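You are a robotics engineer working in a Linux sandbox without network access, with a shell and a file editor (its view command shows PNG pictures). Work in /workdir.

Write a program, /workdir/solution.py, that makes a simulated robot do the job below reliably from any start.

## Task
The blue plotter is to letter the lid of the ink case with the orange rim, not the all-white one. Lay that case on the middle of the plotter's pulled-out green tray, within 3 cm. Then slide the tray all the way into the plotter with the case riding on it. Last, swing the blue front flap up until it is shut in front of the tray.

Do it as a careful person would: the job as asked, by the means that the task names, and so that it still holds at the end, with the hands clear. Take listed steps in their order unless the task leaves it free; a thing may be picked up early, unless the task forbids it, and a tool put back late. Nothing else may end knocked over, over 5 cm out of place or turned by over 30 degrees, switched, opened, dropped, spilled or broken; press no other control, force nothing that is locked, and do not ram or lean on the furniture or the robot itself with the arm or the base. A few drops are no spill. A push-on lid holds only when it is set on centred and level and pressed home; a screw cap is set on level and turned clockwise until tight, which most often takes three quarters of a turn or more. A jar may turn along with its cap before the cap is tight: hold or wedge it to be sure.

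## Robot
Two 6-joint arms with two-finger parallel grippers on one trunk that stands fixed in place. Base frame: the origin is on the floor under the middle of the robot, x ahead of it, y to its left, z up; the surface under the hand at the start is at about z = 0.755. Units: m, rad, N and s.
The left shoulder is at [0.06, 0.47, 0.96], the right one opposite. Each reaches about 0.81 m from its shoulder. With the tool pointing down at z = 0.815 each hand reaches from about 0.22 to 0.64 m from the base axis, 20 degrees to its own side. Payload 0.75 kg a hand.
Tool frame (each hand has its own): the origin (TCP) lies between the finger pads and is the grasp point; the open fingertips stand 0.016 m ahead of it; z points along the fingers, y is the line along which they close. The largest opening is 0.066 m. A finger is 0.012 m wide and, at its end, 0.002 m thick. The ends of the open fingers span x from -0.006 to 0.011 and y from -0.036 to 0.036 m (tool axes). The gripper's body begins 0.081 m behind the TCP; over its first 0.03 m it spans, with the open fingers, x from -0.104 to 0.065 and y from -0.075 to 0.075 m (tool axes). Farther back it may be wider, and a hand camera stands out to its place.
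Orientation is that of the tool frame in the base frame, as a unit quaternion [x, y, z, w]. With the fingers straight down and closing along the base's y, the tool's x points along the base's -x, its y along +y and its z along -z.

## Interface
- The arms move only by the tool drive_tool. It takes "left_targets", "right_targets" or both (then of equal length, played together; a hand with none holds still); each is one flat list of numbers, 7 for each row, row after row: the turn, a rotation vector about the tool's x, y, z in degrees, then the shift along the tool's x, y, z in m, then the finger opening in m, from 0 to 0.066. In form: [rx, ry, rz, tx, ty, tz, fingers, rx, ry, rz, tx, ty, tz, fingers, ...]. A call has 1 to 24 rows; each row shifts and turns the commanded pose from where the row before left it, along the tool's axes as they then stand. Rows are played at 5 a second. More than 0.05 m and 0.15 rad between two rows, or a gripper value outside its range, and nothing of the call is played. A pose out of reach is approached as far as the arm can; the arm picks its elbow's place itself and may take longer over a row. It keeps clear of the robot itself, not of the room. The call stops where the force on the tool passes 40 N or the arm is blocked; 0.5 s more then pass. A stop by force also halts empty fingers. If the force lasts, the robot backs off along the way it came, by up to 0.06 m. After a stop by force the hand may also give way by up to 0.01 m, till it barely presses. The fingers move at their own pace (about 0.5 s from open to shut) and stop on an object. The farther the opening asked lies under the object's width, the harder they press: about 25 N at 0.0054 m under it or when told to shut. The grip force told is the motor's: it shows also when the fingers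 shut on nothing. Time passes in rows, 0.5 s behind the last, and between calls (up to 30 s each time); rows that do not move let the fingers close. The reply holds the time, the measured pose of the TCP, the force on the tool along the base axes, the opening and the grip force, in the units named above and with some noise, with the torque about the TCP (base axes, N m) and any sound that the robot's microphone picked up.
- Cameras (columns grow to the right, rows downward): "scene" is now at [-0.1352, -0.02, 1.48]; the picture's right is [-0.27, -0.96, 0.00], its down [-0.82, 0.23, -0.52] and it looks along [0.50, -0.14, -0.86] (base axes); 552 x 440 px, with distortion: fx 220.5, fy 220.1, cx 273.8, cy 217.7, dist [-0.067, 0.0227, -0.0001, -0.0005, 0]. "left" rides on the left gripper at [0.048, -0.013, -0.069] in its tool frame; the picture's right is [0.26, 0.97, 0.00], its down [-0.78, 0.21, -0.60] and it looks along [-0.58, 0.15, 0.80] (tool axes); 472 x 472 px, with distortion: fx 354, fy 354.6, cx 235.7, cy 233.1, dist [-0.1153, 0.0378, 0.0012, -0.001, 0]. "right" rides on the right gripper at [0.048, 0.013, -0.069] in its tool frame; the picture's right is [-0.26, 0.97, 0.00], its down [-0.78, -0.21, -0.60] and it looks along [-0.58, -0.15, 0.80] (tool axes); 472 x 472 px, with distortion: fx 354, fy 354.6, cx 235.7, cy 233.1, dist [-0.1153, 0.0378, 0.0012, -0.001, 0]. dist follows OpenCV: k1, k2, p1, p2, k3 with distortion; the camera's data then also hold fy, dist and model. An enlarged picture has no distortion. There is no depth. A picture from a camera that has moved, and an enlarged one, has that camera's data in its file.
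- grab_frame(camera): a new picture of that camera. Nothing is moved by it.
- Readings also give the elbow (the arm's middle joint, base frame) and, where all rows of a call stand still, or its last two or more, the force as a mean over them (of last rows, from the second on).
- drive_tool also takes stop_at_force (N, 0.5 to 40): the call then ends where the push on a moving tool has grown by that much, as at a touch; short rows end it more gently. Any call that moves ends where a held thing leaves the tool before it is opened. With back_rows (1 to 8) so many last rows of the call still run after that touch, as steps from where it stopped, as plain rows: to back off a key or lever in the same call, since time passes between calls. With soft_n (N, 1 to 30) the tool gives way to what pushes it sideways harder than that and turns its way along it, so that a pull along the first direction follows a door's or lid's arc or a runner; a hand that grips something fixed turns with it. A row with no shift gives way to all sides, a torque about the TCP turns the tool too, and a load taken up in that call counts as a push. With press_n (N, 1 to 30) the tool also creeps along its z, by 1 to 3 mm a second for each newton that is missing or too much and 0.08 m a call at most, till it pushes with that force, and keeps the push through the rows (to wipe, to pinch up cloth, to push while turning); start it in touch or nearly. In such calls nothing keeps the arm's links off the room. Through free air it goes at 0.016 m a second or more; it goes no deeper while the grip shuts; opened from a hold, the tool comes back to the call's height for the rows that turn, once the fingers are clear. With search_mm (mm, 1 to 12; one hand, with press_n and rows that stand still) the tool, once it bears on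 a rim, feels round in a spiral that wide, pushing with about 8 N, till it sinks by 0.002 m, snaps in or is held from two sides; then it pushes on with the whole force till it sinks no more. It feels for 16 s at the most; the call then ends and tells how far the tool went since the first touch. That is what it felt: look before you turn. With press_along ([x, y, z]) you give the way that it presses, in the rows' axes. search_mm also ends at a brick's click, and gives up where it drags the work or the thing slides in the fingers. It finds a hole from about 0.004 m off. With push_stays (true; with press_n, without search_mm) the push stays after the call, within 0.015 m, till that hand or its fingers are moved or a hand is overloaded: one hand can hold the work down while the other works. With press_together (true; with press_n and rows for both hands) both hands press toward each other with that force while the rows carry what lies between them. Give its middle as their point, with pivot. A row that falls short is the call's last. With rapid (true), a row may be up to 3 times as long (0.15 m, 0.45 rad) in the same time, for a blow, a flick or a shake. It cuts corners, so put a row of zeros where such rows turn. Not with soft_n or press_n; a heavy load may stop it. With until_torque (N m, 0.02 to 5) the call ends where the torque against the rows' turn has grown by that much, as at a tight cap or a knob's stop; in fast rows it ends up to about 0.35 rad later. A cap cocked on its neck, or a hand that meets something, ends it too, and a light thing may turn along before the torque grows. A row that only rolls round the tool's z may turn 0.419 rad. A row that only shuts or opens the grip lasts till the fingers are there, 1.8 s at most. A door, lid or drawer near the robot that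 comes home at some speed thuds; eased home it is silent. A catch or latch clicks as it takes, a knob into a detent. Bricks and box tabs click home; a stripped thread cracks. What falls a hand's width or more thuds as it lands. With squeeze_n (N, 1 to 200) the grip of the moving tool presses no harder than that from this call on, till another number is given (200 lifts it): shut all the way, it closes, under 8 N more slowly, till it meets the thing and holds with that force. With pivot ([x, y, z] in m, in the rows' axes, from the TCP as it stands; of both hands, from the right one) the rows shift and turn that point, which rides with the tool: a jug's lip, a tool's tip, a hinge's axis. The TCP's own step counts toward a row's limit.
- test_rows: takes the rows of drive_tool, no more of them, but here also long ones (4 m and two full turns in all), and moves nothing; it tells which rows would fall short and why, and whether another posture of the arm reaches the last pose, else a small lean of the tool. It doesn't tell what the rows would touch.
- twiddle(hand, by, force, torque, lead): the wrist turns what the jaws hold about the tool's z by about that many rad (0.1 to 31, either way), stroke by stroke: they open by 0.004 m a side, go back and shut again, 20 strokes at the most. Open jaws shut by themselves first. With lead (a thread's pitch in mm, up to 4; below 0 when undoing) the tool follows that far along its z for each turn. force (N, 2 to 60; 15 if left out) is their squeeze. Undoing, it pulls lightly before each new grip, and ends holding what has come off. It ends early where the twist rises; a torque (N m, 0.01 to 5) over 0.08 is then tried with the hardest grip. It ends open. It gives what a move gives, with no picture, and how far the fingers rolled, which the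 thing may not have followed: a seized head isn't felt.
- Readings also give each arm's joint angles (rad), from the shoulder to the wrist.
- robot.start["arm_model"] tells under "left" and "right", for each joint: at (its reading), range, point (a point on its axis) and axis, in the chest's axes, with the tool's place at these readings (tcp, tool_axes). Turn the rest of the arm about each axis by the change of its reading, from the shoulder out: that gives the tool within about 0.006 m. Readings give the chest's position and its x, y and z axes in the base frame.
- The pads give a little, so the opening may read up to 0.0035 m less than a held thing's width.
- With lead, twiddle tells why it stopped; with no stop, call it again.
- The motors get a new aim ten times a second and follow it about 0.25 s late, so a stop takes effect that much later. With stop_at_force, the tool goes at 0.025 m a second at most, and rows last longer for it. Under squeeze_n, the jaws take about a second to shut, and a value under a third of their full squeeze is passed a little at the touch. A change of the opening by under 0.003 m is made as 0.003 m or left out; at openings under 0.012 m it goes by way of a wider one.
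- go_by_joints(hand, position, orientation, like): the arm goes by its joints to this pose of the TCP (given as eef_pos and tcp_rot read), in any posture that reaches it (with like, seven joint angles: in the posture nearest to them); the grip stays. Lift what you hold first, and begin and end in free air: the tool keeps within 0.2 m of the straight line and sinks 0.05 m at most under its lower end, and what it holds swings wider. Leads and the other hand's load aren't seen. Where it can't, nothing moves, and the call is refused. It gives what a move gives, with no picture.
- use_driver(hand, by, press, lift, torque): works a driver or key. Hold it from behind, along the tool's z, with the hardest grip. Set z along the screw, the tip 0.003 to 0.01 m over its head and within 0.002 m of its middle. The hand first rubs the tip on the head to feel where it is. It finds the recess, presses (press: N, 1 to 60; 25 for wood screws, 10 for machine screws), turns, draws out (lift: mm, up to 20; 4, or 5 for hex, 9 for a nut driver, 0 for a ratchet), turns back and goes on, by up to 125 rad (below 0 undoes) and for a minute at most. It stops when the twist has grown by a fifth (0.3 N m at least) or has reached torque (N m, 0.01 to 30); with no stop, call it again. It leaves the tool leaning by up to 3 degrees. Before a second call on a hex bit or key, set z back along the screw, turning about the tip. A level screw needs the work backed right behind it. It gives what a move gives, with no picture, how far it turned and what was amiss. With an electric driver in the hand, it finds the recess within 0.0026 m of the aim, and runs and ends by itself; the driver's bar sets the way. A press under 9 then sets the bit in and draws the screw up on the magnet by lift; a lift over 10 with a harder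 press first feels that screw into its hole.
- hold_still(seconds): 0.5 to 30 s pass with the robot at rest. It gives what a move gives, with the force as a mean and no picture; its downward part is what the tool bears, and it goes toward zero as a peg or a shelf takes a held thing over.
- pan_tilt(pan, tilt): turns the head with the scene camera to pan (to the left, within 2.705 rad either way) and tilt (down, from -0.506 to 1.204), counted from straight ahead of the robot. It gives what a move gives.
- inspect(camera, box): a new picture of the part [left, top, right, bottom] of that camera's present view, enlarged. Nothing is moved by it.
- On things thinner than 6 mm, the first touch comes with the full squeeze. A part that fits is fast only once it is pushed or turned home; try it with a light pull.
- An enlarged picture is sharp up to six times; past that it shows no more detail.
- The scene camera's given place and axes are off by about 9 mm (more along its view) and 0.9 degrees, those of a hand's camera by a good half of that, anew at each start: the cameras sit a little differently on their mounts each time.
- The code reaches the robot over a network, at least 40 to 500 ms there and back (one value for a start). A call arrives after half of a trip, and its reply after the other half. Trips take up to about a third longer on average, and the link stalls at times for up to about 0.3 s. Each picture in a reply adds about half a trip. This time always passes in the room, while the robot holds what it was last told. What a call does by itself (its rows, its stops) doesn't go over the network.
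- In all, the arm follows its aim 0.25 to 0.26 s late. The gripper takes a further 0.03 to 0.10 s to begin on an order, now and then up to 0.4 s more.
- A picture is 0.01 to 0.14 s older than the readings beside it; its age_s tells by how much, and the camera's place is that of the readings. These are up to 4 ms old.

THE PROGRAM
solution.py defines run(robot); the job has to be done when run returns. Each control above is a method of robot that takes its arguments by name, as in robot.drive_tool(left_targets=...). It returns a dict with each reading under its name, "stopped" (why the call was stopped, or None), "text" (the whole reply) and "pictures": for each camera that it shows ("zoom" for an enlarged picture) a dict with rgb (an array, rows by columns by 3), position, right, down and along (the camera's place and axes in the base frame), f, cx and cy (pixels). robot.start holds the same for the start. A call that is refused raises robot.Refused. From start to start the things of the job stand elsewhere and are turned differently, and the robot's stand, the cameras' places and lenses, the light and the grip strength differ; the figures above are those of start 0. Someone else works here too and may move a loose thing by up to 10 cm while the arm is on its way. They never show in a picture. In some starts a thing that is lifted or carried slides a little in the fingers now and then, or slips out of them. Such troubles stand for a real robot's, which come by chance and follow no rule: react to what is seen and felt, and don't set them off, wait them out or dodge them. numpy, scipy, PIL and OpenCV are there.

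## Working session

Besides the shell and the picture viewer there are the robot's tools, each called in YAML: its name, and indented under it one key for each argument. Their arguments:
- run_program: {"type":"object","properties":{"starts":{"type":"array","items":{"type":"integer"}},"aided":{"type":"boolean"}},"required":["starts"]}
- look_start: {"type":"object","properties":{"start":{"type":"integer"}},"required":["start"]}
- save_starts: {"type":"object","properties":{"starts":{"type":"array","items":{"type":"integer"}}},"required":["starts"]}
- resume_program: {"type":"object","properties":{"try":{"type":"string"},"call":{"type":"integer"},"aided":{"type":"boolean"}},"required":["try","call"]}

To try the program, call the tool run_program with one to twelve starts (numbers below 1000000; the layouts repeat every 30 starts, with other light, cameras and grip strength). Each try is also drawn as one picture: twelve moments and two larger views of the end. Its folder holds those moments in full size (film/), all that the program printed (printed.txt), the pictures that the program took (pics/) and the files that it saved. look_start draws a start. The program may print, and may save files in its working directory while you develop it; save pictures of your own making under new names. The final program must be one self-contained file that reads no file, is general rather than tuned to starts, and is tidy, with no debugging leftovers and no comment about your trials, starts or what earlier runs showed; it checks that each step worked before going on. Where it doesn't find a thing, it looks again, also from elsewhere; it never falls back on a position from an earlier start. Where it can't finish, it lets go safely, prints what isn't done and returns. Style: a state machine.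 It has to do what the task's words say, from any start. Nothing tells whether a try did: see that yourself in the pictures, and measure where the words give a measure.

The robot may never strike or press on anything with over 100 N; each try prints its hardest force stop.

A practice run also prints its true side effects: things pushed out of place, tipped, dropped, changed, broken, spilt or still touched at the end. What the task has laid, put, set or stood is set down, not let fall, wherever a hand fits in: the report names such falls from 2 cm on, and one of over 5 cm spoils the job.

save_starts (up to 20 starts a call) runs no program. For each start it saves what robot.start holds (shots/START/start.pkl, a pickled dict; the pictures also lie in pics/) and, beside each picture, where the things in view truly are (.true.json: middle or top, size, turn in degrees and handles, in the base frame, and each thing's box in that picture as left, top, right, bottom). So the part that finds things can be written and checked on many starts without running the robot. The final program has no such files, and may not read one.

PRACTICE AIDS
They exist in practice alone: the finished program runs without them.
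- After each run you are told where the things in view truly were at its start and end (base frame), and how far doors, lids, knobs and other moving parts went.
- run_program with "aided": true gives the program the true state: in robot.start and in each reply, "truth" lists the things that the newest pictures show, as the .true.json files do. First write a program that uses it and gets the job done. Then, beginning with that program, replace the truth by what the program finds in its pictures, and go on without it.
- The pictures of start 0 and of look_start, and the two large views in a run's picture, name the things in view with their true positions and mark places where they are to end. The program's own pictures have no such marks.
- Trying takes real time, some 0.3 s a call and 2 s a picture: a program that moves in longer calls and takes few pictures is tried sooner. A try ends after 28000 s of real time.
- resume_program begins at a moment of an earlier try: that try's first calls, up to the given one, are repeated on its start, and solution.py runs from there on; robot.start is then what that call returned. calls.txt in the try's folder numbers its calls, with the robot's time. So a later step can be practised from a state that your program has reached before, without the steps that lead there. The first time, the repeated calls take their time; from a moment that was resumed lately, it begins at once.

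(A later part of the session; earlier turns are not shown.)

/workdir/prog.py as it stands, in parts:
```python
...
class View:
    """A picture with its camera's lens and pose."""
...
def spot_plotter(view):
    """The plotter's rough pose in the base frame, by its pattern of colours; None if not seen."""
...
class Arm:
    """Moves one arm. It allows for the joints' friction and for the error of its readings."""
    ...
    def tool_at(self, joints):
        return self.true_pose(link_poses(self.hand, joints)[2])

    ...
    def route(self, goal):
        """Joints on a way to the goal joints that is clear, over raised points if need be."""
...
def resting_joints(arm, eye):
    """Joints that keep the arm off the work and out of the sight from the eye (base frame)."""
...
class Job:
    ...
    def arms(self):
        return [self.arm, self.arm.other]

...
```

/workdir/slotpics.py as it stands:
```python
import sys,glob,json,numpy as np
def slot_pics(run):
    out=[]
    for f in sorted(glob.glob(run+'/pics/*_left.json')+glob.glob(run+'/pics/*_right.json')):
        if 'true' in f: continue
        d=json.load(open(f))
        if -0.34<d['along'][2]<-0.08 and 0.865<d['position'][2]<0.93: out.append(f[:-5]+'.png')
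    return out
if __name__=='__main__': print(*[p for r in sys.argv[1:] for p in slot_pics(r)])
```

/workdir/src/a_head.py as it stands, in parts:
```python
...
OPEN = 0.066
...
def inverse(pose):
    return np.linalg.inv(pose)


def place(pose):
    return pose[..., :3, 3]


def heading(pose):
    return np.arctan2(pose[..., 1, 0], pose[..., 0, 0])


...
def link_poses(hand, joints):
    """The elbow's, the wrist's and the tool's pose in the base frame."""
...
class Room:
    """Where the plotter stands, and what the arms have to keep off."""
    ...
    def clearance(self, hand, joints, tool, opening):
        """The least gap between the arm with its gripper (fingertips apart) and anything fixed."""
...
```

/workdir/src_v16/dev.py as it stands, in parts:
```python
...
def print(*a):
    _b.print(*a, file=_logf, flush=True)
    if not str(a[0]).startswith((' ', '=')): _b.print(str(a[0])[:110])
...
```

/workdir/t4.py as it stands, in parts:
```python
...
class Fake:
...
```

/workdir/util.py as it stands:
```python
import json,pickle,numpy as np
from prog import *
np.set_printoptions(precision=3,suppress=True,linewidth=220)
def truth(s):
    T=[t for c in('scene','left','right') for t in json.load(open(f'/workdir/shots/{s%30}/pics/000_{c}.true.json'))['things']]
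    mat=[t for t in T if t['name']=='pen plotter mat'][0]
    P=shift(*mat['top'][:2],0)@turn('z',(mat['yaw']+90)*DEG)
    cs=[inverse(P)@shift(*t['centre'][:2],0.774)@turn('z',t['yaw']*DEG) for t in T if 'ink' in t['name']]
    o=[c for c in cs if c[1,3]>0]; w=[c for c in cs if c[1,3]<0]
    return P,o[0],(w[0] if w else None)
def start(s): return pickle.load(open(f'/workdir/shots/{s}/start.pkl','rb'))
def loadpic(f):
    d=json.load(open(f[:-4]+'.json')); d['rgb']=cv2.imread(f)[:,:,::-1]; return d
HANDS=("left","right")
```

run_program:
  starts: [105,107,108,109,110,111,112,115,117,118,119,143]

```text
start 105: the program ran to its end; ended at 140 s after 103 calls; force stops 0; side effects: none; picture: runs/023_start105/film.png
truly, at the start (base frame, m): shut ink case middle [0.305, 0.193, 0.764], turned 2.0 degrees; pen plotter mat top [0.43, -0.035, 0.787], turned -90.0 degrees; pen plotter bed middle [0.427, -0.035, 0.784], slid to 0.135 (shut 0.0, open 0.135); pen plotter flap middle [0.433, -0.035, 0.774], turned to 90.0 degrees (shut 0.0, open 90.0); pen plotter start button middle [0.507, -0.207, 0.895], slid to -0.0 (shut 0.0, open 0.003); jar lid middle [0.655, 0.305, 0.934], turned -180.0 degrees; jar lid middle [0.585, 0.41, 0.919], turned 180.0 degrees; shut ink case middle [0.239, -0.22, 0.764], turned -180.0 degrees; pen plotter power button middle [0.507, -0.257, 0.895], slid to -0.0 (shut 0.0, open 0.003); wired paper posy middle [0.655, 0.305, 0.874], turned -60.0 degrees; wired paper posy middle [0.585, 0.41, 0.861], turned -60.0 degrees; pen plotter middle [0.565, -0.035, 0.839], turned -90.0 degrees; wired paper posy middle [0.655, 0.305, 0.841], turned -100.0 degrees; wired paper posy middle [0.585, 0.41, 0.832], turned -100.0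 degrees; flower jar middle [0.655, 0.305, 0.837], turned -180.0 degrees; flower jar middle [0.585, 0.41, 0.83], turned 180.0 degrees
truly, at the end (base frame, m): shut ink case middle [0.564, -0.031, 0.796], turned -14.0 degrees; pen plotter mat top [0.565, -0.035, 0.787], turned -90.0 degrees; pen plotter bed middle [0.562, -0.035, 0.784], slid to 0.0 (shut 0.0, open 0.135); pen plotter flap middle [0.481, -0.035, 0.816], turned to -0.0 degrees (shut 0.0, open 90.0); shut ink case middle [0.239, -0.22, 0.764], turned -180.0 degrees; pen plotter power button middle [0.508, -0.257, 0.895], slid to -0.0 (shut 0.0, open 0.003); pen plotter start button middle [0.508, -0.207, 0.895], slid to -0.0 (shut 0.0, open 0.003); jar lid middle [0.585, 0.41, 0.919], turned 180.0 degrees; wired paper posy middle [0.585, 0.41, 0.861], turned -60.0 degrees
truly, parts that move: pen plotter bed slides from 0 (shut) to 135 (open) mm: 135 at the start, -0 to 135 on the way, 0 at the end; pen plotter flap turns from 0 (shut) to 90 (open) degrees: 90 at the start, -0 to 90 on the way, -0 at the end; pen plotter start button slides from 0 (shut) to 3 (open) mm: -0 at the start, -0 to -0 on the way, -0 at the end; pen plotter power button slides from 0 (shut) to 3 (open) mm: -0 at the start, -0 to -0 on the way, -0 at the end; pen plotter pen holder slides from -40 (shut) to 40 (open) mm: 0 at the start, 0 to 0 on the way, -0 at the end; pen plotter pen slides from 0 (shut) to 6 (open) mm: -0 at the start, -0 to -0 on the way, -0 at the end; pen plotter carriage slides from -170 (shut) to 170 (open) mm: 150 at the start, 150 to 150 on the way, 150 at the end
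GRASP: the case is not where it was
Done.

start 107: the program ran to its end; ended at 106 s after 80 calls; force stops 0; side effects: none; picture: runs/023_start107/film.png
truly, at the start (base frame, m): shut ink case middle [0.356, 0.61, 0.764], turned 137.0 degrees; pen plotter mat top [0.612, 0.562, 0.787], turned -45.0 degrees; pen plotter bed middle [0.61, 0.56, 0.784], slid to 0.135 (shut 0.0, open 0.135); pen plotter flap middle [0.613, 0.564, 0.774], turned to 90.0 degrees (shut 0.0, open 90.0); shut ink case middle [0.599, 0.288, 0.764], turned -135.0 degrees
truly, at the end (base frame, m): pen plotter bed middle [0.705, 0.656, 0.784], slid to 0.0 (shut 0.0, open 0.135); pen plotter flap middle [0.648, 0.598, 0.816], turned to -0.0 degrees (shut 0.0, open 90.0)
truly, parts that move: pen plotter bed slides from 0 (shut) to 135 (open) mm: 135 at the start, -0 to 135 on the way, 0 at the end; pen plotter flap turns from 0 (shut) to 90 (open) degrees: 90 at the start, -0 to 90 on the way, -0 at the end; pen plotter start button slides from 0 (shut) to 3 (open) mm: -0 at the start, -0 to -0 on the way, -0 at the end; pen plotter power button slides from 0 (shut) to 3 (open) mm: -0 at the start, -0 to -0 on the way, -0 at the end; pen plotter pen holder slides from -40 (shut) to 40 (open) mm: 0 at the start, 0 to 0 on the way, -0 at the end; pen plotter pen slides from 0 (shut) to 6 (open) mm: -0 at the start, -0 to -0 on the way, -0 at the end; credenza top right drawer slides from 0 (shut) to 315 (open) mm: 0 at the start, 0 to 0 on the way, 0 at the end; credenza top left drawer slides from 0 (shut) to 315 (open) mm: 0 at the start, 0 to 0 on the way, 0 at the end
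Done.

start 108: the program ran to its end; ended at 120 s after 89 calls; force stops 0; side effects: none; picture: runs/023_start108/film.png
truly, at the start (base frame, m): shut ink case middle [0.272, 0.085, 0.764], turned 91.0 degrees; pen plotter mat top [0.48, -0.085, 0.787], turned -90.0 degrees; pen plotter bed middle [0.477, -0.085, 0.784], slid to 0.135 (shut 0.0, open 0.135); pen plotter flap middle [0.483, -0.085, 0.774], turned to 90.0 degrees (shut 0.0, open 90.0); pen plotter start button middle [0.557, -0.257, 0.895], slid to -0.0 (shut 0.0, open 0.003); pen plotter power button middle [0.557, -0.307, 0.895], slid to -0.0 (shut 0.0, open 0.003); shut ink case middle [0.36, -0.311, 0.764], turned 180.0 degrees; pen plotter middle [0.615, -0.085, 0.839], turned -90.0 degrees; jar lid middle [0.635, 0.36, 0.919], turned 180.0 degrees; jar lid middle [0.705, 0.255, 0.934], turned 180.0 degrees; wired paper posy middle [0.635, 0.36, 0.861], turned -60.0 degrees; wired paper posy middle [0.705, 0.255, 0.874], turned -60.0 degrees; wired paper posy middle [0.635, 0.36, 0.832], turned -100.0 degrees; credenza top right drawer middle [0.453, -0.084, 0.621], slid to 0.0 (shut 0.0, open 0.315); wired paper posy middle [0.705, 0.255, 0.841], turned -100.0 degrees; flower jar middle [0.635, 0.36, 0.83], turned 180.0 degrees
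truly, at the end (base frame, m): shut ink case middle [0.607, -0.081, 0.796], turned 33.0 degrees; pen plotter mat top [0.615, -0.085, 0.787], turned -90.0 degrees; pen plotter bed middle [0.612, -0.085, 0.784], slid to 0.0 (shut 0.0, open 0.135); pen plotter flap middle [0.531, -0.085, 0.816], turned to -0.0 degrees (shut 0.0, open 90.0); shut ink case middle [0.36, -0.311, 0.764], turned 180.0 degrees; pen plotter power button middle [0.557, -0.307, 0.895], slid to -0.0 (shut 0.0, open 0.003); pen plotter start button middle [0.557, -0.257, 0.895], slid to -0.0 (shut 0.0, open 0.003)
truly, parts that move: pen plotter bed slides from 0 (shut) to 135 (open) mm: 135 at the start, -0 to 135 on the way, 0 at the end; pen plotter flap turns from 0 (shut) to 90 (open) degrees: 90 at the start, -0 to 90 on the way, -0 at the end; pen plotter start button slides from 0 (shut) to 3 (open) mm: -0 at the start, -0 to -0 on the way, -0 at the end; pen plotter power button slides from 0 (shut) to 3 (open) mm: -0 at the start, -0 to -0 on the way, -0 at the end; credenza top right drawer slides from 0 (shut) to 315 (open) mm: 0 at the start, 0 to 0 on the way, 0 at the end; credenza top left drawer slides from 0 (shut) to 315 (open) mm: 0 at the start, 0 to 0 on the way, 0 at the end; pen plotter carriage slides from -170 (shut) to 170 (open) mm: 150 at the start, 150 to 150 on the way, 150 at the end; pen plotter pen holder slides from -40 (shut) to 40 (open) mm: 0 at the start, 0 to 0 on the way, 0 at the end
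Done.

start 109: the program ran to its end; ended at 118 s after 89 calls; force stops 0; side effects: none; picture: runs/023_start109/film.png
truly, at the start (base frame, m): shut ink case middle [0.68, -0.325, 0.764], turned 90.0 degrees; pen plotter mat top [0.465, -0.53, 0.787], turned -180.0 degrees; pen plotter bed middle [0.465, -0.527, 0.784], slid to 0.135 (shut 0.0, open 0.135); pen plotter flap middle [0.465, -0.533, 0.774], turned to 90.0 degrees (shut 0.0, open 90.0); shut ink case middle [0.28, -0.325, 0.764], turned 90.0 degrees; pen plotter middle [0.465, -0.665, 0.839], turned -180.0 degrees
truly, at the end (base frame, m): shut ink case middle [0.468, -0.66, 0.796], turned -121.0 degrees; pen plotter bed middle [0.465, -0.662, 0.784], slid to 0.0 (shut 0.0, open 0.135); pen plotter flap middle [0.465, -0.581, 0.816], turned to -0.0 degrees (shut 0.0, open 90.0); pen plotter power button middle [0.243, -0.608, 0.895], slid to -0.0 (shut 0.0, open 0.003); pen plotter start button middle [0.293, -0.607, 0.895], slid to -0.0 (shut 0.0, open 0.003); shut ink case middle [0.28, -0.325, 0.764], turned 90.0 degrees; pen plotter middle [0.465, -0.665, 0.839], turned -180.0 degrees
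truly, parts that move: pen plotter bed slides from 0 (shut) to 135 (open) mm: 135 at the start, -0 to 135 on the way, 0 at the end; pen plotter flap turns from 0 (shut) to 90 (open) degrees: 90 at the start, -0 to 90 on the way, -0 at the end; pen plotter power button slides from 0 (shut) to 3 (open) mm: -0 at the start, -0 to -0 on the way, -0 at the end; pen plotter start button slides from 0 (shut) to 3 (open) mm: -0 at the start, -0 to -0 on the way, -0 at the end; credenza top right drawer slides from 0 (shut) to 315 (open) mm: 0 at the start, 0 to 0 on the way, 0 at the end; credenza top left drawer slides from 0 (shut) to 315 (open) mm: 0 at the start, 0 to 0 on the way, 0 at the end; credenza middle right drawer slides from 0 (shut) to 315 (open) mm: 0 at the start, 0 to 0 on the way, 0 at the end; credenza middle left drawer slides from 0 (shut) to 315 (open) mm: 0 at the start, 0 to 0 on the way, 0 at the end
Done.

start 110: the program ran to its end; ended at 171 s after 115 calls; force stops 0; side effects: none; picture: runs/023_start110/film.png
truly, at the start (base frame, m): shut ink case middle [0.598, 0.088, 0.764], turned 135.0 degrees; pen plotter mat top [0.562, -0.117, 0.787], turned -135.0 degrees; pen plotter bed middle [0.56, -0.115, 0.784], slid to 0.135 (shut 0.0, open 0.135); pen plotter flap middle [0.564, -0.119, 0.774], turned to 90.0 degrees (shut 0.0, open 90.0); pen plotter start button middle [0.495, -0.293, 0.895], slid to -0.0 (shut 0.0, open 0.003); shut ink case middle [0.315, -0.194, 0.764], turned 135.0 degrees; pen plotter middle [0.658, -0.212, 0.839], turned -135.0 degrees; credenza top right drawer middle [0.544, -0.097, 0.621], slid to 0.0 (shut 0.0, open 0.315)
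truly, at the end (base frame, m): shut ink case middle [0.653, -0.211, 0.796], turned 164.0 degrees; pen plotter mat top [0.658, -0.212, 0.787], turned -135.0 degrees; pen plotter bed middle [0.656, -0.21, 0.784], slid to 0.0 (shut 0.0, open 0.135); pen plotter flap middle [0.598, -0.153, 0.816], turned to -0.0 degrees (shut 0.0, open 90.0); pen plotter power button middle [0.46, -0.328, 0.895], slid to -0.0 (shut 0.0, open 0.003); pen plotter start button middle [0.495, -0.293, 0.895], slid to -0.0 (shut 0.0, open 0.003); shut ink case middle [0.315, -0.194, 0.764], turned 135.0 degrees; pen plotter carriage middle [0.552, -0.318, 0.839], slid to 0.15 (shut -0.17, open 0.17)
truly, parts that move: pen plotter bed slides from 0 (shut) to 135 (open) mm: 135 at the start, -0 to 135 on the way, 0 at the end; pen plotter flap turns from 0 (shut) to 90 (open) degrees: 90 at the start, -0 to 90 on the way, -0 at the end; pen plotter start button slides from 0 (shut) to 3 (open) mm: -0 at the start, -0 to -0 on the way, -0 at the end; credenza top right drawer slides from 0 (shut) to 315 (open) mm: 0 at the start, 0 to 0 on the way, 0 at the end; pen plotter power button slides from 0 (shut) to 3 (open) mm: -0 at the start, -0 to -0 on the way, -0 at the end; pen plotter carriage slides from -170 (shut) to 170 (open) mm: 150 at the start, 150 to 150 on the way, 150 at the end; credenza top left drawer slides from 0 (shut) to 315 (open) mm: 0 at the start, 0 to 0 on the way, 0 at the end; credenza middle right drawer slides from 0 (shut) to 315 (open) mm: 0 at the start, 0 to 0 on the way, 0 at the end
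Done.

start 111: the program ran to its end; ended at 103 s after 83 calls; force stops 0; side effects: none; picture: runs/023_start111/film.png
truly, at the start (base frame, m): shut ink case middle [0.338, 0.23, 0.764], turned 180.0 degrees; pen plotter mat top [0.43, 0.015, 0.787], turned -90.0 degrees; pen plotter bed middle [0.427, 0.015, 0.784], slid to 0.135 (shut 0.0, open 0.135); pen plotter flap middle [0.433, 0.015, 0.774], turned to 90.0 degrees (shut 0.0, open 90.0); pen plotter start button middle [0.507, -0.157, 0.895], slid to -0.0 (shut 0.0, open 0.003); pen plotter power button middle [0.507, -0.207, 0.895], slid to -0.0 (shut 0.0, open 0.003); shut ink case middle [0.338, -0.17, 0.764], turned 180.0 degrees; pen plotter middle [0.565, 0.015, 0.839], turned -90.0 degrees; jar lid middle [0.655, 0.355, 0.934], turned 180.0 degrees; wired paper posy middle [0.655, 0.355, 0.874], turned -60.0 degrees; jar lid middle [0.585, 0.46, 0.919], turned 180.0 degrees; wired paper posy middle [0.655, 0.355, 0.841], turned -100.0 degrees; wired paper posy middle [0.585, 0.46, 0.861], turned -60.0 degrees; flower jar middle [0.655, 0.355, 0.837], turned 180.0 degrees; wired paper posy middle [0.655, 0.355, 0.808], turned -140.0 degrees; wired paper posy middle [0.585, 0.46, 0.832], turned -100.0 degrees
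truly, at the end (base frame, m): shut ink case middle [0.56, 0.011, 0.796], turned 179.0 degrees; pen plotter bed middle [0.562, 0.015, 0.784], slid to 0.0 (shut 0.0, open 0.135); pen plotter flap middle [0.481, 0.015, 0.816], turned to -0.0 degrees (shut 0.0, open 90.0); pen plotter power button middle [0.507, -0.207, 0.895], slid to -0.0 (shut 0.0, open 0.003); shut ink case middle [0.338, -0.17, 0.764], turned 180.0 degrees; pen plotter start button middle [0.507, -0.157, 0.895], slid to -0.0 (shut 0.0, open 0.003); jar lid middle [0.585, 0.46, 0.919], turned 180.0 degrees; wired paper posy middle [0.585, 0.46, 0.861], turned -60.0 degrees
truly, parts that move: pen plotter bed slides from 0 (shut) to 135 (open) mm: 135 at the start, -0 to 135 on the way, 0 at the end; pen plotter flap turns from 0 (shut) to 90 (open) degrees: 90 at the start, -0 to 90 on the way, -0 at the end; pen plotter start button slides from 0 (shut) to 3 (open) mm: -0 at the start, -0 to -0 on the way, -0 at the end; pen plotter power button slides from 0 (shut) to 3 (open) mm: -0 at the start, -0 to -0 on the way, -0 at the end; pen plotter carriage slides from -170 (shut) to 170 (open) mm: 150 at the start, 150 to 150 on the way, 150 at the end; pen plotter pen holder slides from -40 (shut) to 40 (open) mm: -0 at the start, -0 to -0 on the way, -0 at the end
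Done.

start 112: the program ran to its end; ended at 111 s after 88 calls; force stops 0; side effects: none; picture: runs/023_start112/film.png
truly, at the start (base frame, m): shut ink case middle [0.263, 0.167, 0.764], turned -89.0 degrees; pen plotter mat top [0.43, -0.035, 0.787], turned -90.0 degrees; pen plotter bed middle [0.427, -0.035, 0.784], slid to 0.135 (shut 0.0, open 0.135); pen plotter flap middle [0.433, -0.035, 0.774], turned to 90.0 degrees (shut 0.0, open 90.0); pen plotter start button middle [0.507, -0.207, 0.895], slid to -0.0 (shut 0.0, open 0.003); pen plotter power button middle [0.507, -0.257, 0.895], slid to -0.0 (shut 0.0, open 0.003); pen plotter middle [0.565, -0.035, 0.839], turned -90.0 degrees; shut ink case middle [0.342, -0.22, 0.764], turned 180.0 degrees; jar lid middle [0.655, 0.305, 0.934], turned 180.0 degrees; jar lid middle [0.585, 0.41, 0.919], turned 180.0 degrees; wired paper posy middle [0.655, 0.305, 0.874], turned -60.0 degrees; wired paper posy middle [0.585, 0.41, 0.861], turned -60.0 degrees; wired paper posy middle [0.655, 0.305, 0.841], turned -100.0 degrees; flower jar middle [0.655, 0.305, 0.837], turned 180.0 degrees; wired paper posy middle [0.585, 0.41, 0.832], turned -100.0 degrees; wired paper posy middle [0.655, 0.305, 0.808], turned -140.0 degrees
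truly, at the end (base frame, m): shut ink case middle [0.564, -0.035, 0.796], turned 165.0 degrees; pen plotter bed middle [0.562, -0.035, 0.784], slid to 0.0 (shut 0.0, open 0.135); pen plotter flap middle [0.481, -0.035, 0.816], turned to -0.0 degrees (shut 0.0, open 90.0); pen plotter power button middle [0.507, -0.257, 0.895], slid to -0.0 (shut 0.0, open 0.003); shut ink case middle [0.342, -0.22, 0.764], turned 180.0 degrees; pen plotter start button middle [0.507, -0.207, 0.895], slid to -0.0 (shut 0.0, open 0.003); jar lid middle [0.585, 0.41, 0.919], turned 180.0 degrees; wired paper posy middle [0.585, 0.41, 0.861], turned -60.0 degrees
truly, parts that move: pen plotter bed slides from 0 (shut) to 135 (open) mm: 135 at the start, -0 to 135 on the way, 0 at the end; pen plotter flap turns from 0 (shut) to 90 (open) degrees: 90 at the start, -0 to 90 on the way, -0 at the end; pen plotter start button slides from 0 (shut) to 3 (open) mm: -0 at the start, -0 to -0 on the way, -0 at the end; pen plotter power button slides from 0 (shut) to 3 (open) mm: -0 at the start, -0 to -0 on the way, -0 at the end; pen plotter carriage slides from -170 (shut) to 170 (open) mm: 150 at the start, 150 to 150 on the way, 150 at the end; pen plotter pen holder slides from -40 (shut) to 40 (open) mm: 0 at the start, 0 to 0 on the way, 0 at the end; pen plotter pen slides from 0 (shut) to 6 (open) mm: -0 at the start, -0 to -0 on the way, -0 at the end
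Done.

start 115: the program ran to its end; ended at 118 s after 86 calls; force stops 0; side effects: none; picture: runs/023_start115/film.png
truly, at the start (base frame, m): shut ink case middle [0.735, -0.333, 0.764], turned 2.0 degrees; pen plotter mat top [0.515, -0.48, 0.787], turned -180.0 degrees; pen plotter bed middle [0.515, -0.477, 0.784], slid to 0.135 (shut 0.0, open 0.135); pen plotter flap middle [0.515, -0.483, 0.774], turned to 90.0 degrees (shut 0.0, open 90.0); pen plotter power button middle [0.293, -0.557, 0.895], slid to -0.0 (shut 0.0, open 0.003); pen plotter start button middle [0.343, -0.557, 0.895], slid to -0.0 (shut 0.0, open 0.003); shut ink case middle [0.33, -0.326, 0.764], turned 90.0 degrees; pen plotter middle [0.515, -0.615, 0.839], turned -180.0 degrees
truly, at the end (base frame, m): shut ink case middle [0.517, -0.597, 0.796], turned -57.0 degrees; pen plotter bed middle [0.515, -0.612, 0.784], slid to 0.0 (shut 0.0, open 0.135); pen plotter flap middle [0.515, -0.531, 0.816], turned to -0.0 degrees (shut 0.0, open 90.0); pen plotter power button middle [0.293, -0.558, 0.895], slid to -0.0 (shut 0.0, open 0.003); pen plotter start button middle [0.343, -0.557, 0.895], slid to -0.0 (shut 0.0, open 0.003); shut ink case middle [0.33, -0.326, 0.764], turned 90.0 degrees; pen plotter middle [0.515, -0.615, 0.839], turned -180.0 degrees
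truly, parts that move: pen plotter bed slides from 0 (shut) to 135 (open) mm: 135 at the start, -0 to 135 on the way, 0 at the end; pen plotter flap turns from 0 (shut) to 90 (open) degrees: 90 at the start, -0 to 90 on the way, -0 at the end; pen plotter power button slides from 0 (shut) to 3 (open) mm: -0 at the start, -0 to -0 on the way, -0 at the end; pen plotter start button slides from 0 (shut) to 3 (open) mm: -0 at the start, -0 to -0 on the way, -0 at the end; credenza top right drawer slides from 0 (shut) to 315 (open) mm: 0 at the start, 0 to 0 on the way, 0 at the end; credenza middle right drawer slides from 0 (shut) to 315 (open) mm: 0 at the start, 0 to 0 on the way, 0 at the end; credenza top left drawer slides from 0 (shut) to 315 (open) mm: 0 at the start, 0 to 0 on the way, 0 at the end; pen plotter carriage slides from -170 (shut) to 170 (open) mm: 150 at the start, 150 to 150 on the way, 150 at the end
Done.

start 117: the program ran to its end; ended at 127 s after 86 calls; force stops 2, the hardest at 40 N; side effects: none; picture: runs/023_start117/film.png
truly, at the start (base frame, m): shut ink case middle [0.272, -0.088, 0.764], turned 1.0 degrees; pen plotter mat top [0.43, -0.335, 0.787], turned -90.0 degrees; pen plotter bed middle [0.427, -0.335, 0.784], slid to 0.135 (shut 0.0, open 0.135); pen plotter flap middle [0.433, -0.335, 0.774], turned to 90.0 degrees (shut 0.0, open 90.0); pen plotter start button middle [0.507, -0.507, 0.895], slid to -0.0 (shut 0.0, open 0.003); pen plotter power button middle [0.507, -0.557, 0.895], slid to -0.0 (shut 0.0, open 0.003); shut ink case middle [0.261, -0.52, 0.764], turned -180.0 degrees; pen plotter middle [0.565, -0.335, 0.839], turned -90.0 degrees; jar lid middle [0.585, 0.11, 0.919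], turned 180.0 degrees; wired paper posy middle [0.585, 0.11, 0.861], turned -60.0 degrees; wired paper posy middle [0.585, 0.11, 0.832], turned -100.0 degrees; flower jar middle [0.585, 0.11, 0.83], turned 180.0 degrees; wired paper posy middle [0.585, 0.11, 0.803], turned -140.0 degrees; jar lid middle [0.655, 0.005, 0.934], turned -180.0 degrees; wired paper posy middle [0.655, 0.005, 0.874], turned -60.0 degrees; wired paper posy middle [0.585, 0.11, 0.774], turned -180.0 degrees
truly, at the end (base frame, m): shut ink case middle [0.56, -0.332, 0.796], turned -14.0 degrees; pen plotter bed middle [0.562, -0.335, 0.784], slid to 0.0 (shut 0.0, open 0.135); pen plotter flap middle [0.481, -0.335, 0.816], turned to -0.0 degrees (shut 0.0, open 90.0); shut ink case middle [0.261, -0.52, 0.764], turned -180.0 degrees; pen plotter start button middle [0.507, -0.507, 0.895], slid to -0.0 (shut 0.0, open 0.003); pen plotter power button middle [0.507, -0.557, 0.895], slid to -0.0 (shut 0.0, open 0.003); pen plotter middle [0.565, -0.335, 0.839], turned -90.0 degrees; craft book middle [0.59, 0.342, 0.892], turned -90.0 degrees; craft book middle [0.59, 0.317, 0.896], turned -90.0 degrees; craft book middle [0.59, 0.292, 0.9], turned -90.0 degrees
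truly, parts that move: pen plotter bed slides from 0 (shut) to 135 (open) mm: 135 at the start, -0 to 135 on the way, 0 at the end; pen plotter flap turns from 0 (shut) to 90 (open) degrees: 90 at the start, -0 to 90 on the way, -0 at the end; pen plotter start button slides from 0 (shut) to 3 (open) mm: -0 at the start, -0 to -0 on the way, -0 at the end; pen plotter power button slides from 0 (shut) to 3 (open) mm: -0 at the start, -0 to -0 on the way, -0 at the end; pen plotter pen holder slides from -40 (shut) to 40 (open) mm: 0 at the start, 0 to 0 on the way, -0 at the end; pen plotter pen slides from 0 (shut) to 6 (open) mm: -0 at the start, -0 to -0 on the way, -0 at the end; pen plotter carriage slides from -170 (shut) to 170 (open) mm: 150 at the start, 150 to 150 on the way, 150 at the end
FIND_PLOTTER: the left arm was stopped: stopped in row 3 (left hand): the force on the tool passed its limit at 40 N (the readings are from after the stop); the commanded pose is now the measured one
FIND_PLOTTER: the left arm was stopped: stopped in row 3 (left hand): the force on the tool passed its limit at 40 N (the readings are from after the stop); the commanded pose is now the measured one
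Done.

start 118: the program ran to its end; ended at 110 s after 86 calls; force stops 0; side effects: none; picture: runs/023_start118/film.png
truly, at the start (base frame, m): shut ink case middle [0.59, -0.414, 0.764], turned 135.0 degrees; pen plotter bed middle [0.56, -0.61, 0.784], slid to 0.135 (shut 0.0, open 0.135); pen plotter flap middle [0.564, -0.614, 0.774], turned to 90.0 degrees (shut 0.0, open 90.0); shut ink case middle [0.308, -0.697, 0.764], turned 135.0 degrees
truly, at the end (base frame, m): pen plotter bed middle [0.656, -0.705, 0.784], slid to 0.0 (shut 0.0, open 0.135); pen plotter flap middle [0.598, -0.648, 0.816], turned to -0.0 degrees (shut 0.0, open 90.0); shut ink case middle [0.308, -0.697, 0.764], turned 135.0 degrees; pen plotter power button middle [0.46, -0.823, 0.895], slid to -0.0 (shut 0.0, open 0.003)
truly, parts that move: pen plotter bed slides from 0 (shut) to 135 (open) mm: 135 at the start, -0 to 135 on the way, 0 at the end; pen plotter flap turns from 0 (shut) to 90 (open) degrees: 90 at the start, -0 to 90 on the way, -0 at the end; pen plotter start button slides from 0 (shut) to 3 (open) mm: -0 at the start, -0 to -0 on the way, -0 at the end; pen plotter power button slides from 0 (shut) to 3 (open) mm: -0 at the start, -0 to -0 on the way, -0 at the end; credenza top right drawer slides from 0 (shut) to 315 (open) mm: 0 at the start, 0 to 0 on the way, 0 at the end; credenza top left drawer slides from 0 (shut) to 315 (open) mm: 0 at the start, 0 to 0 on the way, 0 at the end; credenza middle right drawer slides from 0 (shut) to 315 (open) mm: 0 at the start, 0 to 0 on the way, 0 at the end; pen plotter pen slides from 0 (shut) to 6 (open) mm: -0 at the start, -0 to -0 on the way, -0 at the end
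Done.

start 119: the program ran to its end; ended at 116 s after 80 calls; force stops 0; side effects: none; picture: runs/023_start119/film.png
truly, at the start (base frame, m): shut ink case middle [0.59, -0.414, 0.764], turned 135.0 degrees; pen plotter bed middle [0.56, -0.61, 0.784], slid to 0.135 (shut 0.0, open 0.135); pen plotter flap middle [0.564, -0.614, 0.774], turned to 90.0 degrees (shut 0.0, open 90.0); shut ink case middle [0.308, -0.697, 0.764], turned 135.0 degrees
truly, at the end (base frame, m): pen plotter bed middle [0.656, -0.705, 0.784], slid to 0.0 (shut 0.0, open 0.135); pen plotter flap middle [0.598, -0.648, 0.816], turned to -0.0 degrees (shut 0.0, open 90.0); shut ink case middle [0.308, -0.697, 0.764], turned 135.0 degrees
truly, parts that move: pen plotter bed slides from 0 (shut) to 135 (open) mm: 135 at the start, -0 to 135 on the way, 0 at the end; pen plotter flap turns from 0 (shut) to 90 (open) degrees: 90 at the start, -0 to 90 on the way, -0 at the end; pen plotter start button slides from 0 (shut) to 3 (open) mm: -0 at the start, -0 to -0 on the way, -0 at the end; pen plotter power button slides from 0 (shut) to 3 (open) mm: -0 at the start, -0 to -0 on the way, -0 at the end; credenza top right drawer slides from 0 (shut) to 315 (open) mm: 0 at the start, 0 to 0 on the way, 0 at the end; credenza top left drawer slides from 0 (shut) to 315 (open) mm: 0 at the start, 0 to 0 on the way, 0 at the end; credenza middle right drawer slides from 0 (shut) to 315 (open) mm: 0 at the start, 0 to 0 on the way, 0 at the end; pen plotter pen holder slides from -40 (shut) to 40 (open) mm: 0 at the start, 0 to 0 on the way, -0 at the end
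Done.

start 143: the program ran to its end; ended at 111 s after 88 calls; force stops 0; side effects: none; picture: runs/023_start143/film.png
truly, at the start (base frame, m): shut ink case middle [0.725, -0.322, 0.764], turned -179.0 degrees; pen plotter mat top [0.565, -0.43, 0.787], turned -180.0 degrees; pen plotter bed middle [0.565, -0.427, 0.784], slid to 0.135 (shut 0.0, open 0.135); pen plotter flap middle [0.565, -0.433, 0.774], turned to 90.0 degrees (shut 0.0, open 90.0); pen plotter power button middle [0.343, -0.507, 0.895], slid to -0.0 (shut 0.0, open 0.003); pen plotter start button middle [0.393, -0.507, 0.895], slid to -0.0 (shut 0.0, open 0.003); shut ink case middle [0.324, -0.31, 0.764], turned 90.0 degrees; pen plotter middle [0.565, -0.565, 0.839], turned -180.0 degrees
truly, at the end (base frame, m): shut ink case middle [0.565, -0.559, 0.796], turned 105.0 degrees; pen plotter bed middle [0.565, -0.562, 0.784], slid to 0.0 (shut 0.0, open 0.135); pen plotter flap middle [0.565, -0.481, 0.816], turned to -0.0 degrees (shut 0.0, open 90.0); pen plotter power button middle [0.343, -0.508, 0.895], slid to -0.0 (shut 0.0, open 0.003); pen plotter start button middle [0.393, -0.508, 0.895], slid to -0.0 (shut 0.0, open 0.003); shut ink case middle [0.324, -0.31, 0.764], turned 90.0 degrees; pen plotter middle [0.565, -0.565, 0.839], turned -180.0 degrees
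truly, parts that move: pen plotter bed slides from 0 (shut) to 135 (open) mm: 135 at the start, -0 to 135 on the way, 0 at the end; pen plotter flap turns from 0 (shut) to 90 (open) degrees: 90 at the start, -0 to 90 on the way, -0 at the end; pen plotter power button slides from 0 (shut) to 3 (open) mm: -0 at the start, -0 to -0 on the way, -0 at the end; pen plotter start button slides from 0 (shut) to 3 (open) mm: -0 at the start, -0 to -0 on the way, -0 at the end; credenza top right drawer slides from 0 (shut) to 315 (open) mm: 0 at the start, 0 to 0 on the way, 0 at the end; credenza middle right drawer slides from 0 (shut) to 315 (open) mm: 0 at the start, 0 to 0 on the way, 0 at the end; credenza top left drawer slides from 0 (shut) to 315 (open) mm: 0 at the start, 0 to 0 on the way, 0 at the end; pen plotter carriage slides from -170 (shut) to 170 (open) mm: 150 at the start, 150 to 150 on the way, 150 at the end
Done.
```

```bash
cd /workdir && head -14 runs/023_start117/calls.txt | cut -c1-260; ls runs/023_start117/film runs/023_start117/pics | head -40
```

```text
1 1.4 s pan_tilt
2 3.2 s drive_tool
3 4.5 s drive_tool
4 5.8 s pan_tilt
5 7.2 s drive_tool
6 8.5 s pan_tilt
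7 12.9 s drive_tool
8 13.1 s grab_frame
9 13.6 s inspect
10 14.1 s inspect
11 14.9 s inspect
12 15.5 s grab_frame
13 18.0 s drive_tool
14 18.3 s grab_frame
runs/023_start117/film:
00_0s.png
01_13s.png
02_18s.png
03_29s.png
04_43s.png
05_57s.png
06_69s.png
07_84s.png
08_96s.png
09_107s.png
10_120s.png
11_127s.png

runs/023_start117/pics:
000_left.json
000_left.png
000_right.json
000_right.png
000_scene.json
000_scene.png
010_scene.json
010_scene.png
011_zoom.json
011_zoom.png
012_zoom.json
012_zoom.png
013_zoom.json
013_zoom.png
014_right.json
014_right.png
016_right.json
016_right.png
019_right.json
019_right.png
023_right.json
023_right.png
025_right.json
025_right.png
029_right.json
```

View /workdir/runs/023_start117/film.png

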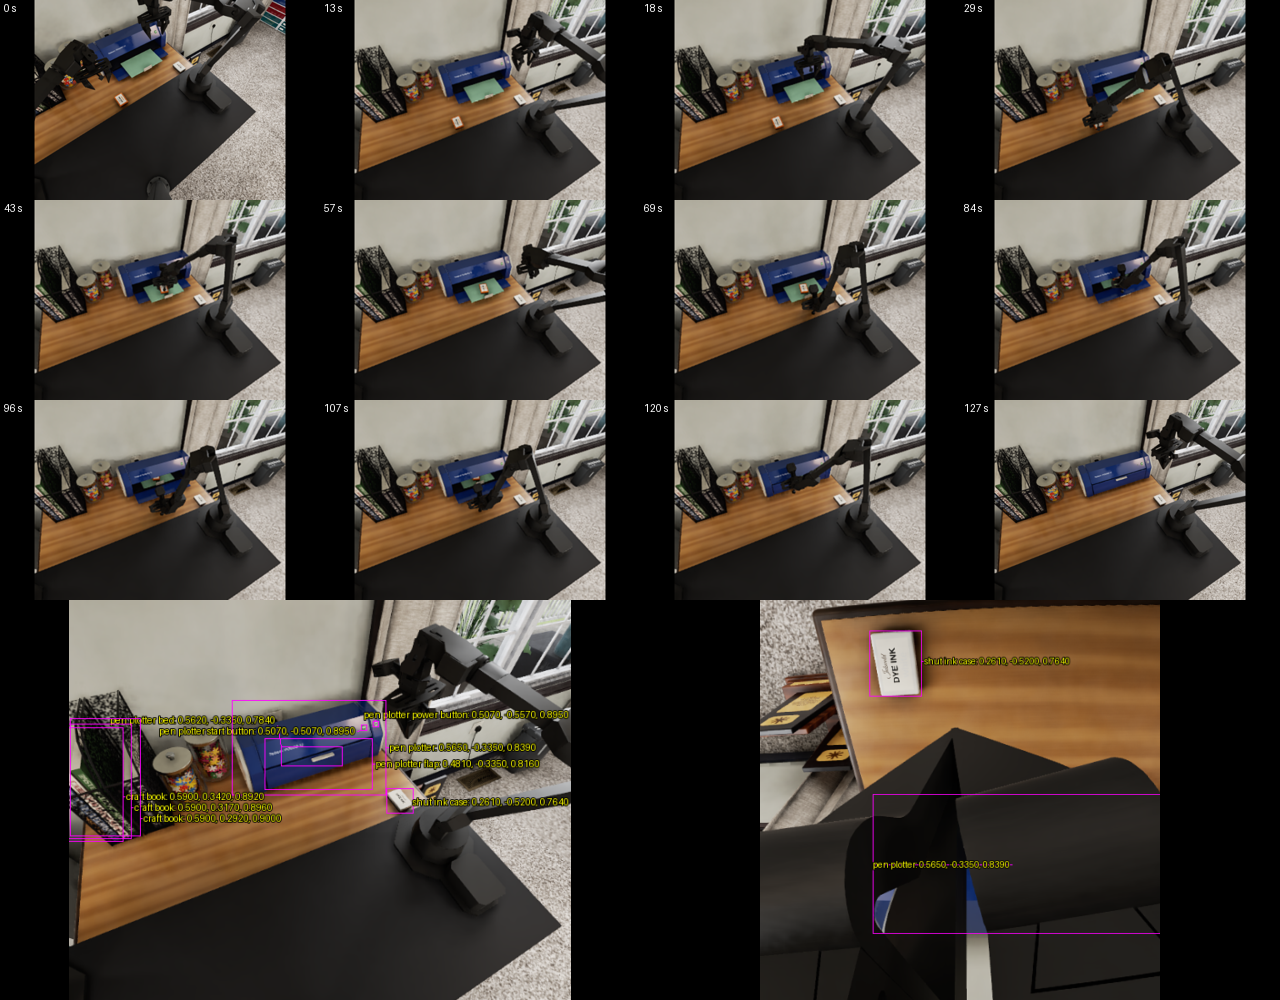

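save_starts:
  starts: [117]

```text
shots/117: start.pkl, pics/000_scene.true.json, pics/000_right.true.json, pics/000_left.true.json
```

```bash
cd /workdir && cat > t19.py <<'E'
from t4 import *
for s in (27,117):
    st=start(s); P,o,w=truth(s)
    pl=spot_plotter(View(st['pictures']['scene']))
    print(s,'spot',place(pl),np.degrees(heading(pl)),'true',place(P),np.degrees(heading(P)))
    room=Room(pl); arms=[Arm(Fake(st),h,room) for h in HANDS]; arms[0].other,arms[1].other=arms[1],arms[0]
    eye=np.array(st['pictures']['scene']['position'])
    a=arms[0]; g=resting_joints(a,eye); path=a.route(g)
    print(' start',a.joints,place(a.reading),' goal',g,place(link_poses('left',g)[2]))
    for j in path[::2]:
        e,wr,t=link_poses('left',j); print('   ',*[place(inverse(P)@x) for x in (e,wr,t)],'gap %.3f'%room.clearance('left',j,a.tool_at(j),OPEN))
E
python3 t19.py; grep -c STOP runs/*start57/log.txt runs/*start87/log.txt
```

```text
27 spot [ 0.452 -0.333  0.   ] 0.0 true [ 0.43  -0.335  0.   ] 0.0
 start [1.129 0.703 0.836 0.    1.618 1.126] [ 0.289 -0.015  0.96 ]  goal [ 0.524 -0.582  1.963 -0.     1.76  -0.   ] [0.216 0.38  1.1  ]
    [-0.267  0.605  1.168] [-0.129  0.339  1.18 ] [-0.13   0.342  0.98 ] gap 0.087
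    [-0.27   0.642  1.199] [-0.114  0.387  1.217] [-0.116  0.389  1.017] gap 0.112
    [-0.281  0.681  1.225] [-0.108  0.437  1.248] [-0.109  0.439  1.049] gap 0.087
    [-0.299  0.719  1.245] [-0.109  0.489  1.274] [-0.11   0.491  1.074] gap 0.087
    [-0.324  0.757  1.259] [-0.118  0.541  1.293] [-0.119  0.542  1.093] gap 0.107
    [-0.354  0.791  1.265] [-0.134  0.591  1.305] [-0.135  0.592  1.105] gap 0.127
    [-0.39   0.82   1.265] [-0.157  0.637  1.31 ] [-0.157  0.638  1.11 ] gap 0.147
    [-0.429  0.845  1.258] [-0.184  0.679  1.309] [-0.184  0.679  1.109] gap 0.129
    [-0.469  0.862  1.244] [-0.214  0.715  1.3  ] [-0.214  0.715  1.1  ] gap 0.120
117 spot [ 0.459 -0.346  0.   ] -1.9999999999999996 true [ 0.43  -0.335  0.   ] 0.0
 start [1.152 0.84  0.588 0.    1.731 1.148] [ 0.286 -0.038  0.959]  goal [ 0.524 -0.582  1.963 -0.     1.76  -0.   ] [0.216 0.38  1.1  ]
    [-0.26   0.58   1.136] [-0.13   0.313  1.179] [-0.132  0.316  0.979] gap 0.061
    [-0.26   0.615  1.173] [-0.112  0.358  1.218] [-0.113  0.36   1.018] gap 0.091
    [-0.267  0.653  1.205] [-0.102  0.407  1.251] [-0.103  0.409  1.051] gap 0.109
    [-0.282  0.693  1.231] [-0.1    0.459  1.279] [-0.101  0.461  1.079] gap 0.103
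    [-0.304  0.732  1.25 ] [-0.106  0.512  1.299] [-0.108  0.513  1.099] gap 0.120
    [-0.333  0.769  1.262] [-0.12   0.564  1.313] [-0.121  0.565  1.113] gap 0.141
    [-0.367  0.803  1.266] [-0.141  0.613  1.318] [-0.142  0.614  1.118] gap 0.161
    [-0.406  0.831  1.263] [-0.168  0.658  1.317] [-0.168  0.658  1.117] gap 0.149
    [-0.448  0.854  1.252] [-0.198  0.697  1.307] [-0.198  0.698  1.107] gap 0.127
runs/013_start57/log.txt:2
runs/014_start87/log.txt:0
```

```bash
cd /workdir && grep -B2 -A2 STOP runs/013_start57/log.txt | cut -c1-220; echo; grep -h -A1 "STOP" runs/01[2-9]*/log.txt runs/02[02]*/log.txt | grep follow | sed 's/ err .* F / F /' | cut -c1-200; python3 - <<'E'
import sys; sys.path.insert(0,'/workdir')
from util import *
import glob
for s in sorted(int(d.split('/')[-1]) for d in glob.glob('/workdir/shots/*')):
    st=start(s); b=[st[h+'_joint angles'][3] for h in HANDS]
    if min(b)<0.9: print(s,np.round(b,2),end='; ')
E
```

```text
  spot_plotter -> (0.4495 -0.3189 0.0000) h4.0 s0.0 [0.1s]
  #2 t2.9 r follow n5 free tool (-0.2398 -0.0447 1.1026) err [-2.5 -0.   2.6] F [8.6 4.3 6.5] open 0.0660 q [ 0.53 -0.6   1.96  0.    1.76  0.01]
   STOP stopped in row 3 (left hand): the force on the tool passed its limit at 40 N (the readings are from after the stop); the commanded pose is now the measured one
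  #3 t4.0 l follow n18 free tool (-0.0705 0.3362 0.9730) err [ 113.8 -377.3 -127. ] F [-19.   29.9 -10. ] open 0.0660 q [1.   0.78 0.64 0.   1.74 0.96]
FIND_PLOTTER: the left arm was stopped: stopped in row 3 (left hand): the force on the tool passed its limit at 40 N (the readings are from after the stop); the commanded pose is now the measured one
--
  #43 t54.9 r follow n1 cont tool (-0.1141 0.0022 0.7721) err [0.3 1.9 2.9] F [-10.2  -6.1  14.2] open 0.0000 q [ 0.89  0.39  2.71 -2.19  0.74  3.01]
  #44 t55.7 r follow n1 cont tool (-0.1131 0.0024 0.7719) err [1.3 2.1 5.7] F [-18.8  -3.9  30.9] open 0.0000 q [ 0.89  0.4   2.71 -2.2   0.75  3.02]
   STOP stopped in row 1 (right hand): the force on the tool passed its limit at 41 N (the readings are from after the stop); the commanded pose is now the measured one
  #45 t56.8 r follow n1 cont tool (-0.1125 0.0027 0.7720) err [1.9 2.4 8.8] F [-11.   -6.6  16.1] open 0.0000 q [ 0.89  0.4   2.71 -2.2   0.76  3.02]
  pressed 0.008827922311328212 tip [-0.1012  0.002   0.762 ] F [-11.   -6.6  16.1] clicked False

  #83 t118.3 l follow n1 cont tool (0.0350 -0.0120 0.7966) F [ 3.5 -0.8  0.2] open 0.0000 q [ 0.01  0.8   1.56 -1.51  0.6   1.97]
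  #79 t119.9 r follow n1 cont tool (0.0442 0.0860 0.8511) F [1.2 2.4 0.5] open 0.0000 q [ 0.94  0.94  0.93 -0.76  0.89  1.41]
  #48 t76.6 l follow n1 cont tool (-0.1116 0.0034 0.7743) F [-2.3 -2.   1. ] open 0.0005 q [ 0.09  0.43  2.49 -1.91  0.68  2.78]
  #76 t112.4 l follow n1 cont tool (-0.0473 -0.0791 0.7720) F [-4.5 -2.3  4.7] open 0.0000 q [ 0.12  0.58  2.17 -1.85  0.7   2.58]
  #33 t43.7 r follow n15 free tool (-0.1289 0.0676 0.8267) F [-7.7 -7.8 -1.5] open 0.0000 q [ 0.67  0.78  1.18 -0.37  1.2   1.66]
  #24 t37.0 r follow n19 free tool (-0.0889 0.1479 0.8208) F [-4.3  0.2  0.3] open 0.0000 q [ 0.23  0.75  1.4  -0.66  0.51  1.23]
  #3 t4.0 l follow n18 free tool (-0.0705 0.3362 0.9730) F [-19.   29.9 -10. ] open 0.0660 q [1.   0.78 0.64 0.   1.74 0.96]
  #45 t56.8 r follow n1 cont tool (-0.1125 0.0027 0.7720) F [-11.   -6.6  16.1] open 0.0000 q [ 0.89  0.4   2.71 -2.2   0.76  3.02]
  #3 t5.3 l follow n19 free tool (-0.5853 0.2327 0.9671) F [-15.1  30.8  -9.7] open 0.0660 q [1.14 0.81 0.62 0.   1.74 1.11]
  #21 t27.0 r follow n3 free tool (-0.1130 0.1634 0.8084) F [-8.7 -2.1  0. ] open 0.0000 q [ 0.21  0.72  1.37 -0.35  0.92  1.19]
  #37 t46.2 r follow n2 free tool (-0.1197 0.1598 0.7959) F [-4.8 -0.9  0.3] open 0.0000 q [ 0.22  0.72  1.42 -0.38  0.88  1.23]
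  #21 t37.5 l follow n21 free tool (-0.0173 0.0474 0.8231) F [ 13.5 -14.   -4.1] open 0.0241 q [ 0.83  0.74  1.35 -0.67  0.83  1.21]
  #54 t68.0 r follow n35 free tool (-0.1522 -0.0561 0.8229) F [-4.2 -4.6 -0.6] open 0.0000 q [ 0.75  0.7   1.39  0.48  0.86 -1.25]
  #69 t100.2 r follow n1 cont tool (-0.0752 0.0788 0.7700) F [ 0.5  1.7 -0.8] open 0.0000 q [-0.12  0.53  2.34 -1.5   0.84  2.84]
  #136 t195.5 l follow n1 cont tool (0.0338 0.0758 0.8511) F [-1.1  1.1 -0.1] open 0.0000 q [ 0.75  0.7   1.46 -1.15  0.65  1.57]
2 [2.03 0.64]; 3 [0.56 1.91]; 10 [0.43 2.21]; 13 [1.79 0.57]; 17 [1.72 0.75]; 19 [0.36 1.96]; 23 [0.65 1.86]; 25 [0.62 1.9 ]; 27 [0.84 1.95]; 28 [0.52 2.07]; 29 [0.73 2.02]; 117 [0.59 1.9 ]; 
```

```bash
cd /workdir && cat t16.py | head -30; cat mont.py; ls runs/023_start115/pics | grep png | tr '\n' ' '; for s in 107 118 119; do echo; ls runs/023_start$s/pics | grep png | tail -5 | tr '\n' ' '; done
```

```text
from util import *
from slotpics import slot_pics
import re,sys
for run in sys.argv[1:]:
    L=open(run+'/log.txt').read(); s=int(run.split('start')[1])
    x,y,h=map(float,re.findall(r'  plotter \((\S+) (\S+) \S+\) h(\S+)',L)[-1]); P=shift(x,y,0)@turn('z',h*DEG)
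    pre=L[:L.index('== check_tray')]
    pe,te,me=[np.array(v.split(),float) for v in re.findall(r'place_err \[(.*?)\] turn_err \[(.*?)\] mount \[(.*?)\]',pre)[-1]]
    was=re.findall(r'find_orange_case -> \((\S+) (\S+)',pre)[-1]
    for f in slot_pics(run):
        hand=f.split('_')[-1][:-4]; st=start(0)
        mount=inverse(make_pose(st[hand+'_eef_pos'],Rotation.from_quat(st[hand+'_tcp_rot']).as_matrix()))@View(st['pictures'][hand]).pose
        v=View(loadpic(f)); cam=shift(*me/1000)@mount
        tool=shift(-TRAY_TRAVEL,0,0)@shift(*pe/1000)@inverse(P)@v.pose@inverse(mount)@twist(np.r_[0,0,0,te*DEG]); v.pose=tool@cam
        out=[]; p0=v.pose; rgb=v.rgb; hid=finger_mask(v,cam,OPEN); w=np.array(was,float)
        for gain,sp in ((1,0.008),(2,0.008),(3,0.008),(2,0.003),(3,0.003)):
            v.pose=p0; v.rgb=rgb*gain
            c=fit_tray(v,place(v.pose),np.r_[sp,sp,sp,[4*DEG]*3],hid)
            if c is not None: v.pose=c@v.pose
            m=orange_middle(v,hid)
            out.append('nofit  ' if c is None else 'None   ' if m is None else '%3d %3d'%tuple(np.round((m-w)*1000)))
        print(f.split('/')[1][9:].ljust(4),f.split('/')[-1][:5],' | '.join(out))
import sys,cv2,numpy as np
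out=sys.argv[1]; cols=int(sys.argv[2]); sz=int(sys.argv[3]); fs=sys.argv[4:]
ims=[]
for f in fs:
    im=cv2.imread(f); s=sz/max(im.shape[:2]); im=cv2.resize(im,None,fx=s,fy=s,interpolation=cv2.INTER_AREA if s<1 else cv2.INTER_CUBIC)
    c=np.zeros((sz,sz,3),np.uint8); c[:im.shape[0],:im.shape[1]]=im[:sz,:sz]
    parts=f.split('/'); cv2.putText(c,'/'.join(p for p in parts if p not in('runs','pics','workdir',''))[-34:-4],(3,14),0,0.45,(0,255,255),1); ims.append(c)
while len(ims)%cols: ims.append(np.zeros_like(ims[0]))
cv2.imwrite(out,np.vstack([np.hstack(ims[i:i+cols]) for i in range(0,len(ims),cols)]))
000_left.png 000_right.png 000_scene.png 005_scene.png 006_zoom.png 007_zoom.png 008_zoom.png 009_right.png 012_right.png 015_right.png 018_right.png 020_right.png 023_right.png 026_right.png 030_right.png 039_right.png 042_right.png 072_right.png 094_right.png 
032_left.png 044_left.png 046_left.png 066_left.png 087_left.png 
027_right.png 035_right.png 037_right.png 066_right.png 092_right.png 
028_right.png 036_right.png 039_right.png 065_right.png 087_right.png 
```

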